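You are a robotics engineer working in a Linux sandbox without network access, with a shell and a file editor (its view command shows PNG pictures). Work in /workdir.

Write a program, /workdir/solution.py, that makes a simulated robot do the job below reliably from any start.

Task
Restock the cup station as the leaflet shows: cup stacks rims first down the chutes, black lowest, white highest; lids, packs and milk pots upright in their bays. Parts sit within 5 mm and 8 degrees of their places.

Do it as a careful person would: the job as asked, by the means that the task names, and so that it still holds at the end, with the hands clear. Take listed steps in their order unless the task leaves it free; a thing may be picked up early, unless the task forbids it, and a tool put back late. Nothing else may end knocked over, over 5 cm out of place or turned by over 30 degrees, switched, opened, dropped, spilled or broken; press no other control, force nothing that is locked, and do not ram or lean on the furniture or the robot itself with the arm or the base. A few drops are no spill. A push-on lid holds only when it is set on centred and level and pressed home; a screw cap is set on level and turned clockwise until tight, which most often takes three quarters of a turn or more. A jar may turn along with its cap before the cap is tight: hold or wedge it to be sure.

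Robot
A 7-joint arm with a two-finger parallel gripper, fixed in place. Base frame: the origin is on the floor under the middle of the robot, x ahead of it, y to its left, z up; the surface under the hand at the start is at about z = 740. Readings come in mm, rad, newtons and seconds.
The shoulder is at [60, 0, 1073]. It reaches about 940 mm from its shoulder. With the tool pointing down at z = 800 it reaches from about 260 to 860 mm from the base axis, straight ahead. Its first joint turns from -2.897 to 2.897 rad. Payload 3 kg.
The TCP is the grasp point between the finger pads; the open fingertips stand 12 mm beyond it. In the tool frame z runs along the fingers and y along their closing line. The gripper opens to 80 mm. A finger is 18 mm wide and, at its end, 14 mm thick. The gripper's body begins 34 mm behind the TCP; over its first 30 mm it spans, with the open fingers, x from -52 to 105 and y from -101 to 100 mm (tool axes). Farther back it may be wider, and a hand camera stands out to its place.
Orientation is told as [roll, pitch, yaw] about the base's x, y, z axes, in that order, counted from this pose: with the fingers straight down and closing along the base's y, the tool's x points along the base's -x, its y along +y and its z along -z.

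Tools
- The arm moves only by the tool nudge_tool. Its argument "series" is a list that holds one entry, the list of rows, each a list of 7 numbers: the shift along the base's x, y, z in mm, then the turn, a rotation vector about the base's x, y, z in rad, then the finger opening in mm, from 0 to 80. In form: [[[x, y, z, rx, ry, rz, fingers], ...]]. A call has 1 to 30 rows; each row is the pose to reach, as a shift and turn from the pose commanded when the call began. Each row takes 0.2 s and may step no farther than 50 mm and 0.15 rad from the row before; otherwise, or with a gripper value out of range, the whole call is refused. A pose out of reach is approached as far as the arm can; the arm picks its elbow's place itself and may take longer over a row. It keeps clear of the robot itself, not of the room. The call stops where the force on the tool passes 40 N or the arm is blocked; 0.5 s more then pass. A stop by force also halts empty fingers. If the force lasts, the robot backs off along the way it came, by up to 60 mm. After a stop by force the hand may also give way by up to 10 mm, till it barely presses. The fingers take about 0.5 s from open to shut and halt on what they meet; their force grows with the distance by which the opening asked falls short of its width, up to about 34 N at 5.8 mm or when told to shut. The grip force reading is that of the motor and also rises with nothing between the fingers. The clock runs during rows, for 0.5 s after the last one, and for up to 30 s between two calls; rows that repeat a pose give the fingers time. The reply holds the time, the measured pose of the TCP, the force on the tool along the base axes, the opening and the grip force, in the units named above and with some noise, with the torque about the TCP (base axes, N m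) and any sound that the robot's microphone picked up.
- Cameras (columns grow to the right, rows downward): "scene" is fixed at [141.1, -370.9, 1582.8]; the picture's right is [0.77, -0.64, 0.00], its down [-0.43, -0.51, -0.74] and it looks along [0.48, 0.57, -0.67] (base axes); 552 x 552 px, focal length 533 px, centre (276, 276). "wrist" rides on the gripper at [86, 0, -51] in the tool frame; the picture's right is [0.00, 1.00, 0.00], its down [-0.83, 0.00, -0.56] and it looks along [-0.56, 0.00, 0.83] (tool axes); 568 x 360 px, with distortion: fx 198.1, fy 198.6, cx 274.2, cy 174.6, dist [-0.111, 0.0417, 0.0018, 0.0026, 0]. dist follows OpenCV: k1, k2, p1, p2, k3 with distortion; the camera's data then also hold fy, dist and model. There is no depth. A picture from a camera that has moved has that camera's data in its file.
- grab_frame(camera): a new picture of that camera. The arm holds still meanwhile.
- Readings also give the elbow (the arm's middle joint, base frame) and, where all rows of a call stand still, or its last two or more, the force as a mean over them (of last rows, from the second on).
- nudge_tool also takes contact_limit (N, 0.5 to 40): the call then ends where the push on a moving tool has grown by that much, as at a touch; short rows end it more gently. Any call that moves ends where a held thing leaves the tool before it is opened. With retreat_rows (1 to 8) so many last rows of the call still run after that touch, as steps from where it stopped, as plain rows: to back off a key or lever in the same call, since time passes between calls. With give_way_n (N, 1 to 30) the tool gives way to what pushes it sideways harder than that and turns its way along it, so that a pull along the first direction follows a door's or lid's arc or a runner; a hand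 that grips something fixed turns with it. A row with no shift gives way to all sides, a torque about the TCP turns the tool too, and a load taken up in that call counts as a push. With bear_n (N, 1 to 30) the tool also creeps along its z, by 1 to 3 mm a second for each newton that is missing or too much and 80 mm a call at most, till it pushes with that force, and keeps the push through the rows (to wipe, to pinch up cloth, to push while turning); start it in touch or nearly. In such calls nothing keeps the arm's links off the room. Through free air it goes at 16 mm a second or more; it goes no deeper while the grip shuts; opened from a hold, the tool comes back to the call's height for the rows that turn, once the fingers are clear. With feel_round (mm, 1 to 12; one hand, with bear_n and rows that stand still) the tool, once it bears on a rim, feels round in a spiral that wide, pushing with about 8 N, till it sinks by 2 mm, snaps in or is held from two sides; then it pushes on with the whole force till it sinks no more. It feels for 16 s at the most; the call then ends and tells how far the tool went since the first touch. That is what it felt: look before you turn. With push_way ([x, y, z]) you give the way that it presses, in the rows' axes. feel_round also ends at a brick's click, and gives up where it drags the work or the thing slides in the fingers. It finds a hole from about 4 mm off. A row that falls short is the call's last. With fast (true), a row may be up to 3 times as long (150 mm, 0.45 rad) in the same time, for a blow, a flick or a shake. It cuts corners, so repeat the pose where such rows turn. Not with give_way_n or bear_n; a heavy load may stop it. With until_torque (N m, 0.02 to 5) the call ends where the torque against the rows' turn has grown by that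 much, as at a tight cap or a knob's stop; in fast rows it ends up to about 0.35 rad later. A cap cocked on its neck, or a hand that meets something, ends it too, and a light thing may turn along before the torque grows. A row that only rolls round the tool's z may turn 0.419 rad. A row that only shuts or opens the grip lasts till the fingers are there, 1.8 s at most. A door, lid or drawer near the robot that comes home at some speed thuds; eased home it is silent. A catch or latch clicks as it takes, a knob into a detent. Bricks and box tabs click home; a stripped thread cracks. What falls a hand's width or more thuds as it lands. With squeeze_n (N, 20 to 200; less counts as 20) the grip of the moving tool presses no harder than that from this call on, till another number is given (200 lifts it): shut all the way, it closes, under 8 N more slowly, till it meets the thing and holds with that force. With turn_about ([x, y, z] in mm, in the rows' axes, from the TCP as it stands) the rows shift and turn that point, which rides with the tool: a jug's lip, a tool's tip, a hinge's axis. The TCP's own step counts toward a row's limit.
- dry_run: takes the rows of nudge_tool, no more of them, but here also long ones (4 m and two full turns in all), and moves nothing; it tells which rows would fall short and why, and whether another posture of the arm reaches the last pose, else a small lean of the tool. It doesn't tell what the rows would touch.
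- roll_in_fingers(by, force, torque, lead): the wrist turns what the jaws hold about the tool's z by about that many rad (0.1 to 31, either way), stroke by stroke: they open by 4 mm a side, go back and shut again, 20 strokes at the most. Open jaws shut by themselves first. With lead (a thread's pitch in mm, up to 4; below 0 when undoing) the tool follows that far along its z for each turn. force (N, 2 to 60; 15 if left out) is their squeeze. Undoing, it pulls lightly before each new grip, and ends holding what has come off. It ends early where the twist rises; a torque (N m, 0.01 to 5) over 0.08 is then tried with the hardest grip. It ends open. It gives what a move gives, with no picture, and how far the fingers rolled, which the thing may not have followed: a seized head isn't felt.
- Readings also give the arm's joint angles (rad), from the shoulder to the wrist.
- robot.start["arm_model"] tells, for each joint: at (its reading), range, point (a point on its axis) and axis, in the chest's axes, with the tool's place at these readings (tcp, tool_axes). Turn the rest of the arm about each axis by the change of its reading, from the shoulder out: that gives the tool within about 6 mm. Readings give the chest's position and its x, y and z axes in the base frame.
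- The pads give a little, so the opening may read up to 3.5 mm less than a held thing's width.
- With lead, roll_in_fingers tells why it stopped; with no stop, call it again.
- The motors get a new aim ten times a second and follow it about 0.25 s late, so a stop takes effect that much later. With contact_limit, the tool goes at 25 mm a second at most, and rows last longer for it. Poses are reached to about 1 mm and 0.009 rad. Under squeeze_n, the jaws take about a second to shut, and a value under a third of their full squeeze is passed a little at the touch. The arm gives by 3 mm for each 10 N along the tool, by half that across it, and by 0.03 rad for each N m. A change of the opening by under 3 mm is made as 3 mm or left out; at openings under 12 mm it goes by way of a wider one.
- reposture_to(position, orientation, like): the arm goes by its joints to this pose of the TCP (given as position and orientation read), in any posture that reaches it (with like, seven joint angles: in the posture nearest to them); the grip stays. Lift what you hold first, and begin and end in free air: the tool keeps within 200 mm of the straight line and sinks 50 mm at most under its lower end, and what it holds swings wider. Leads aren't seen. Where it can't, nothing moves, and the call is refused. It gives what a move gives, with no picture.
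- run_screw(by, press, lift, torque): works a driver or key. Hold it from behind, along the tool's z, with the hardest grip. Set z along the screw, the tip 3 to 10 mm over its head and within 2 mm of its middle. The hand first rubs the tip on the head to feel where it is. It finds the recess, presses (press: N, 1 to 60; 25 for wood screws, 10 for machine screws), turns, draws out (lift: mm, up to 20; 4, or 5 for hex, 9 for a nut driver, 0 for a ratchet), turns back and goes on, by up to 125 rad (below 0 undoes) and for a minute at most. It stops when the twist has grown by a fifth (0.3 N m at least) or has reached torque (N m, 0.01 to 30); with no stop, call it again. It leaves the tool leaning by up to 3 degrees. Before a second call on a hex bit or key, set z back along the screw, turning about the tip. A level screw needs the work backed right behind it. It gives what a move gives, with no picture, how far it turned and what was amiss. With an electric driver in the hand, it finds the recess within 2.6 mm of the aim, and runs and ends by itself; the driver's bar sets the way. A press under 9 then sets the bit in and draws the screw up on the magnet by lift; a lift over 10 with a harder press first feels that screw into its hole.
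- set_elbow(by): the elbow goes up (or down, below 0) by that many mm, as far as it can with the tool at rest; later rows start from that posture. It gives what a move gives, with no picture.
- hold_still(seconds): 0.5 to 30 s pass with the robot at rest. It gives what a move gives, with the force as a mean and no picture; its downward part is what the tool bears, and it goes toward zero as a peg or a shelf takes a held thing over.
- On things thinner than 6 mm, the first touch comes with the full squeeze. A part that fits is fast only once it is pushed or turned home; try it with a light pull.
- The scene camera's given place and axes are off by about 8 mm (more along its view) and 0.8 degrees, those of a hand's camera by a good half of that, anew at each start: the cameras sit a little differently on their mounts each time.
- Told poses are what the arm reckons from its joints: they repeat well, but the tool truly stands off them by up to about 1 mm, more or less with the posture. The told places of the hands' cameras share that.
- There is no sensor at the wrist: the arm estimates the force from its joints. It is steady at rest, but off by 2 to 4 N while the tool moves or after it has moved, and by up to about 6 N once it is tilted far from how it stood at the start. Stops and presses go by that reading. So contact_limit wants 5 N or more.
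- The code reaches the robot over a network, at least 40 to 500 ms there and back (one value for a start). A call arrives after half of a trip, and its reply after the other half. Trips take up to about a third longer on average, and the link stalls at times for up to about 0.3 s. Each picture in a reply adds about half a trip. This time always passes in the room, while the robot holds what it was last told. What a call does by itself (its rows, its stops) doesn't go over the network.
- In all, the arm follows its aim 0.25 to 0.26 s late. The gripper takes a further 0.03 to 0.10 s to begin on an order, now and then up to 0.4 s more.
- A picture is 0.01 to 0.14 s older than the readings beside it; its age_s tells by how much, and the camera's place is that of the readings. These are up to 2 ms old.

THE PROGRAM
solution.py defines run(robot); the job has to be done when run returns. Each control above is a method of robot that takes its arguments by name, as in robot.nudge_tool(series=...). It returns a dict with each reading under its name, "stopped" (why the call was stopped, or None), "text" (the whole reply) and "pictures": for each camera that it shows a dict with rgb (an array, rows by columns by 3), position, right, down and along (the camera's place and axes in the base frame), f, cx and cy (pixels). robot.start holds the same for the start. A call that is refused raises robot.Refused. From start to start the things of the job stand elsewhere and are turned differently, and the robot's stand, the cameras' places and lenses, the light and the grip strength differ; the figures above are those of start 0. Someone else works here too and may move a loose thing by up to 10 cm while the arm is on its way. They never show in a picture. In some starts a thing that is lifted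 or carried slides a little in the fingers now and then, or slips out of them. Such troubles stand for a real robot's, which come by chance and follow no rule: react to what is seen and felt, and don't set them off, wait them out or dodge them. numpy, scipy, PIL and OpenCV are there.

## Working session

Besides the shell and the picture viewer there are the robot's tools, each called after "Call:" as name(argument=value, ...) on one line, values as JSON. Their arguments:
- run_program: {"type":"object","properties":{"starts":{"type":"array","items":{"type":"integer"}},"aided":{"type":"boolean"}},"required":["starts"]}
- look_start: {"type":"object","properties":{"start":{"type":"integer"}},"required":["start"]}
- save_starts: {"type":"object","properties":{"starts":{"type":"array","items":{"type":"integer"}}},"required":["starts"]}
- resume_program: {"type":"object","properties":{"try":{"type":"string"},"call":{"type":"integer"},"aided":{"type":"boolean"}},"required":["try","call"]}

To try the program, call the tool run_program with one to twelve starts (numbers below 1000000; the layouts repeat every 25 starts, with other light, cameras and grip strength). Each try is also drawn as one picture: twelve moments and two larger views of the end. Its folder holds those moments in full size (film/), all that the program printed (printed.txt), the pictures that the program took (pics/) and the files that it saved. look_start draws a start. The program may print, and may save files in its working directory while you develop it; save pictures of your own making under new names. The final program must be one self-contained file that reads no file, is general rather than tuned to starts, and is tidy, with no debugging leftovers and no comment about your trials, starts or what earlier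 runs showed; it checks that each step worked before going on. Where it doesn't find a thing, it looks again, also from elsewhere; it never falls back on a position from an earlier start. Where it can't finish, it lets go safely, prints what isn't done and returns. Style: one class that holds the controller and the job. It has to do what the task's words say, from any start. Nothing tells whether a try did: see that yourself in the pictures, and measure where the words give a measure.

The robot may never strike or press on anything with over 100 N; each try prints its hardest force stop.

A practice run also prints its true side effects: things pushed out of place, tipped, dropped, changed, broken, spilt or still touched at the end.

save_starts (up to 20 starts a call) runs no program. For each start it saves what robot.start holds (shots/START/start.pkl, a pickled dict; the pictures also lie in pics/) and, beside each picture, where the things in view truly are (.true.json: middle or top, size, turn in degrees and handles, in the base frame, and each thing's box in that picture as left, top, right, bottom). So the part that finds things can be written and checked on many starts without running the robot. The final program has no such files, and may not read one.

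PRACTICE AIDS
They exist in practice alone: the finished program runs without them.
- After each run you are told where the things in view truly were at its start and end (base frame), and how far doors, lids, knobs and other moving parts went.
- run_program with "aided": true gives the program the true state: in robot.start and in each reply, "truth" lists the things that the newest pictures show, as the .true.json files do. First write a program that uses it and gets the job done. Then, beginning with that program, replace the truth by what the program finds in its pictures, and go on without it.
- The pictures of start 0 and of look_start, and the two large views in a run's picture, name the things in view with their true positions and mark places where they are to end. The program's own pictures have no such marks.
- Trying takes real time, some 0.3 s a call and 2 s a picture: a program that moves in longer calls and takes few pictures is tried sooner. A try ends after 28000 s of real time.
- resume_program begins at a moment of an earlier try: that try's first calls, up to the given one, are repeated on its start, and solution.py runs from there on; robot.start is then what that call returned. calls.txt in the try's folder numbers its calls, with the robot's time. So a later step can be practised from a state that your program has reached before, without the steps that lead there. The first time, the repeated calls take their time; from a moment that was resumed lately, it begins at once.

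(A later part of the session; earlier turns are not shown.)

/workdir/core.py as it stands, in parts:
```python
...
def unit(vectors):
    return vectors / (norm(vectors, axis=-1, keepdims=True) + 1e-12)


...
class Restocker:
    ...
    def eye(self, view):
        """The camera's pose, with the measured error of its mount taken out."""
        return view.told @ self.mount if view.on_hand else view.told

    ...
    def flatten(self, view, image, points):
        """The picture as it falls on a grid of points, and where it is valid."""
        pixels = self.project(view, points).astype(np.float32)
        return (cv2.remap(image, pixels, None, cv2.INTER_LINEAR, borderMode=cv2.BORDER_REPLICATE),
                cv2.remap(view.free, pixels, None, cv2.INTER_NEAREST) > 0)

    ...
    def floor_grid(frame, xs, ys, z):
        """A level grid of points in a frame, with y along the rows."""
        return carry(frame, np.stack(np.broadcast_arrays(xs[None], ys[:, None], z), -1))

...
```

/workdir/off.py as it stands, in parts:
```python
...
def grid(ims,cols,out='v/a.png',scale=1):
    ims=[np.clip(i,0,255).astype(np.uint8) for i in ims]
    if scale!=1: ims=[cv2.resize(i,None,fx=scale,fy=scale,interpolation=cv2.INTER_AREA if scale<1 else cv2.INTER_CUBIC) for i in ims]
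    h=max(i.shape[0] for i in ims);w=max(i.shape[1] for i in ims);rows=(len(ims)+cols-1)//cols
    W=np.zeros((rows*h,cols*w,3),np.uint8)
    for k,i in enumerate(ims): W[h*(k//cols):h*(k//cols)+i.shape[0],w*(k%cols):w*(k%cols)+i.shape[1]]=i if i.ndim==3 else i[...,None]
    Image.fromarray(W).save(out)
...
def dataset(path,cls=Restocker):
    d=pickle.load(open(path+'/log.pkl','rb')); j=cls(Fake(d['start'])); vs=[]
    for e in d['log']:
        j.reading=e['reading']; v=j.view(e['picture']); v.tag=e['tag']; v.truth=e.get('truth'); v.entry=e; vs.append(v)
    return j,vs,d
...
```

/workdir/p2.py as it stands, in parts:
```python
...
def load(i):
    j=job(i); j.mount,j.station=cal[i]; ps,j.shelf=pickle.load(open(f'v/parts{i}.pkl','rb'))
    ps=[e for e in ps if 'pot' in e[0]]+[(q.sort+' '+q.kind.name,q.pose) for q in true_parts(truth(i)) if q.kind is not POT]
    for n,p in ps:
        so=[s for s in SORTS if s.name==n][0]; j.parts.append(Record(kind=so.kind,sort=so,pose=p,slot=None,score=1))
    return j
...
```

View /workdir/v/a.png

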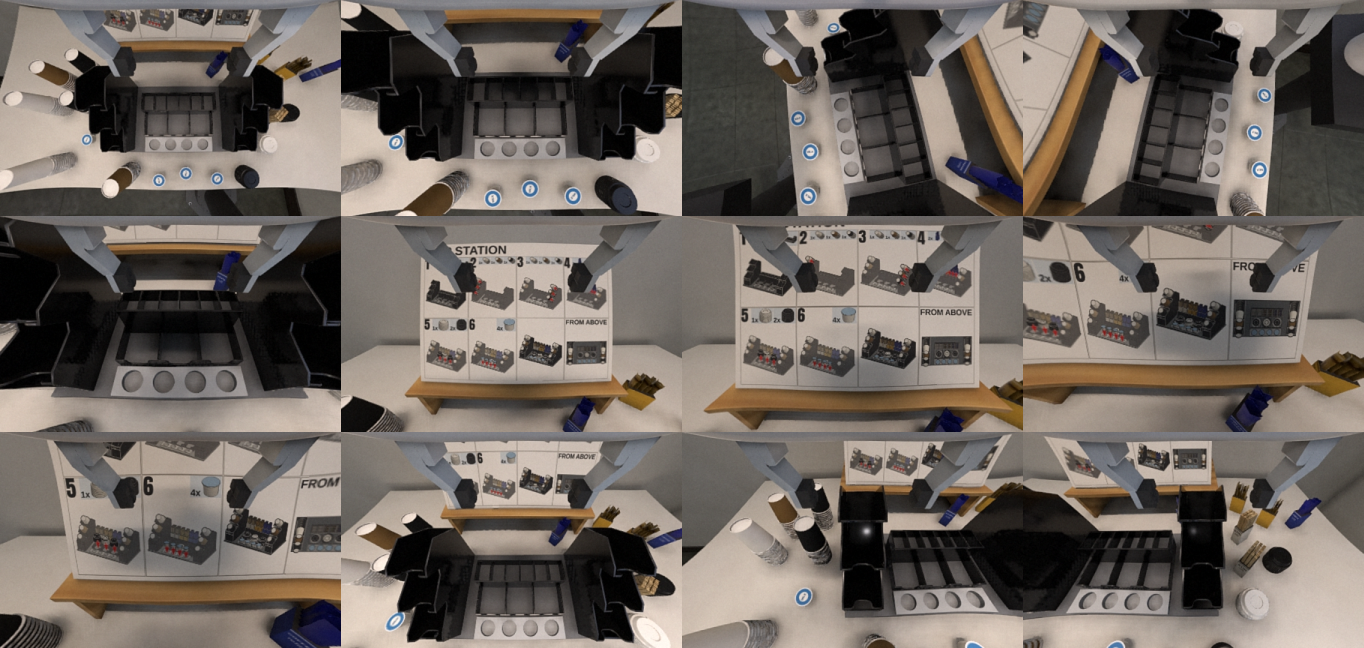

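```bash
cd /workdir && cat > tb.py <<'E'
from off import *
cal=pickle.load(open('cal.pkl','rb'))
ims=[]
for i in (1,2,3,4,7,8,9,10,11,14,20,24):
    j,vs,d=dataset(f'runs/009_start{i}' if i<13 else f'runs/010_start{i}'); j.mount,j.station=cal[i]
    xs,ys=np.arange(-760,760,4.),np.arange(420,-440,-4.)
    g=j.floor_grid(j.station,xs,ys,0); acc=0;w=1e-6
    for v in vs[7:]:
        f,ok=j.flatten(v,v.rgb,g); e=j.eye(v)[:3,3]; k=(ok*unit(e-g)[...,2]**8)[...,None]; acc=acc+k*f; w=w+k
    im=np.ascontiguousarray(acc/w)
    cv2.rectangle(im,((760-480)//4,(420-120)//4),((760+480)//4,(420+170)//4),(255,0,0))
    ims.append(im)
grid(ims,4,scale=0.9)
E
python3 tb.py; cat runs/012_start13/printed.txt | head -20
```

```text
0 slid; 4 slid; 9 the sugar pack slipped out of the fingers [280.  34. 218.]; 16 slid; 710 960.6
```

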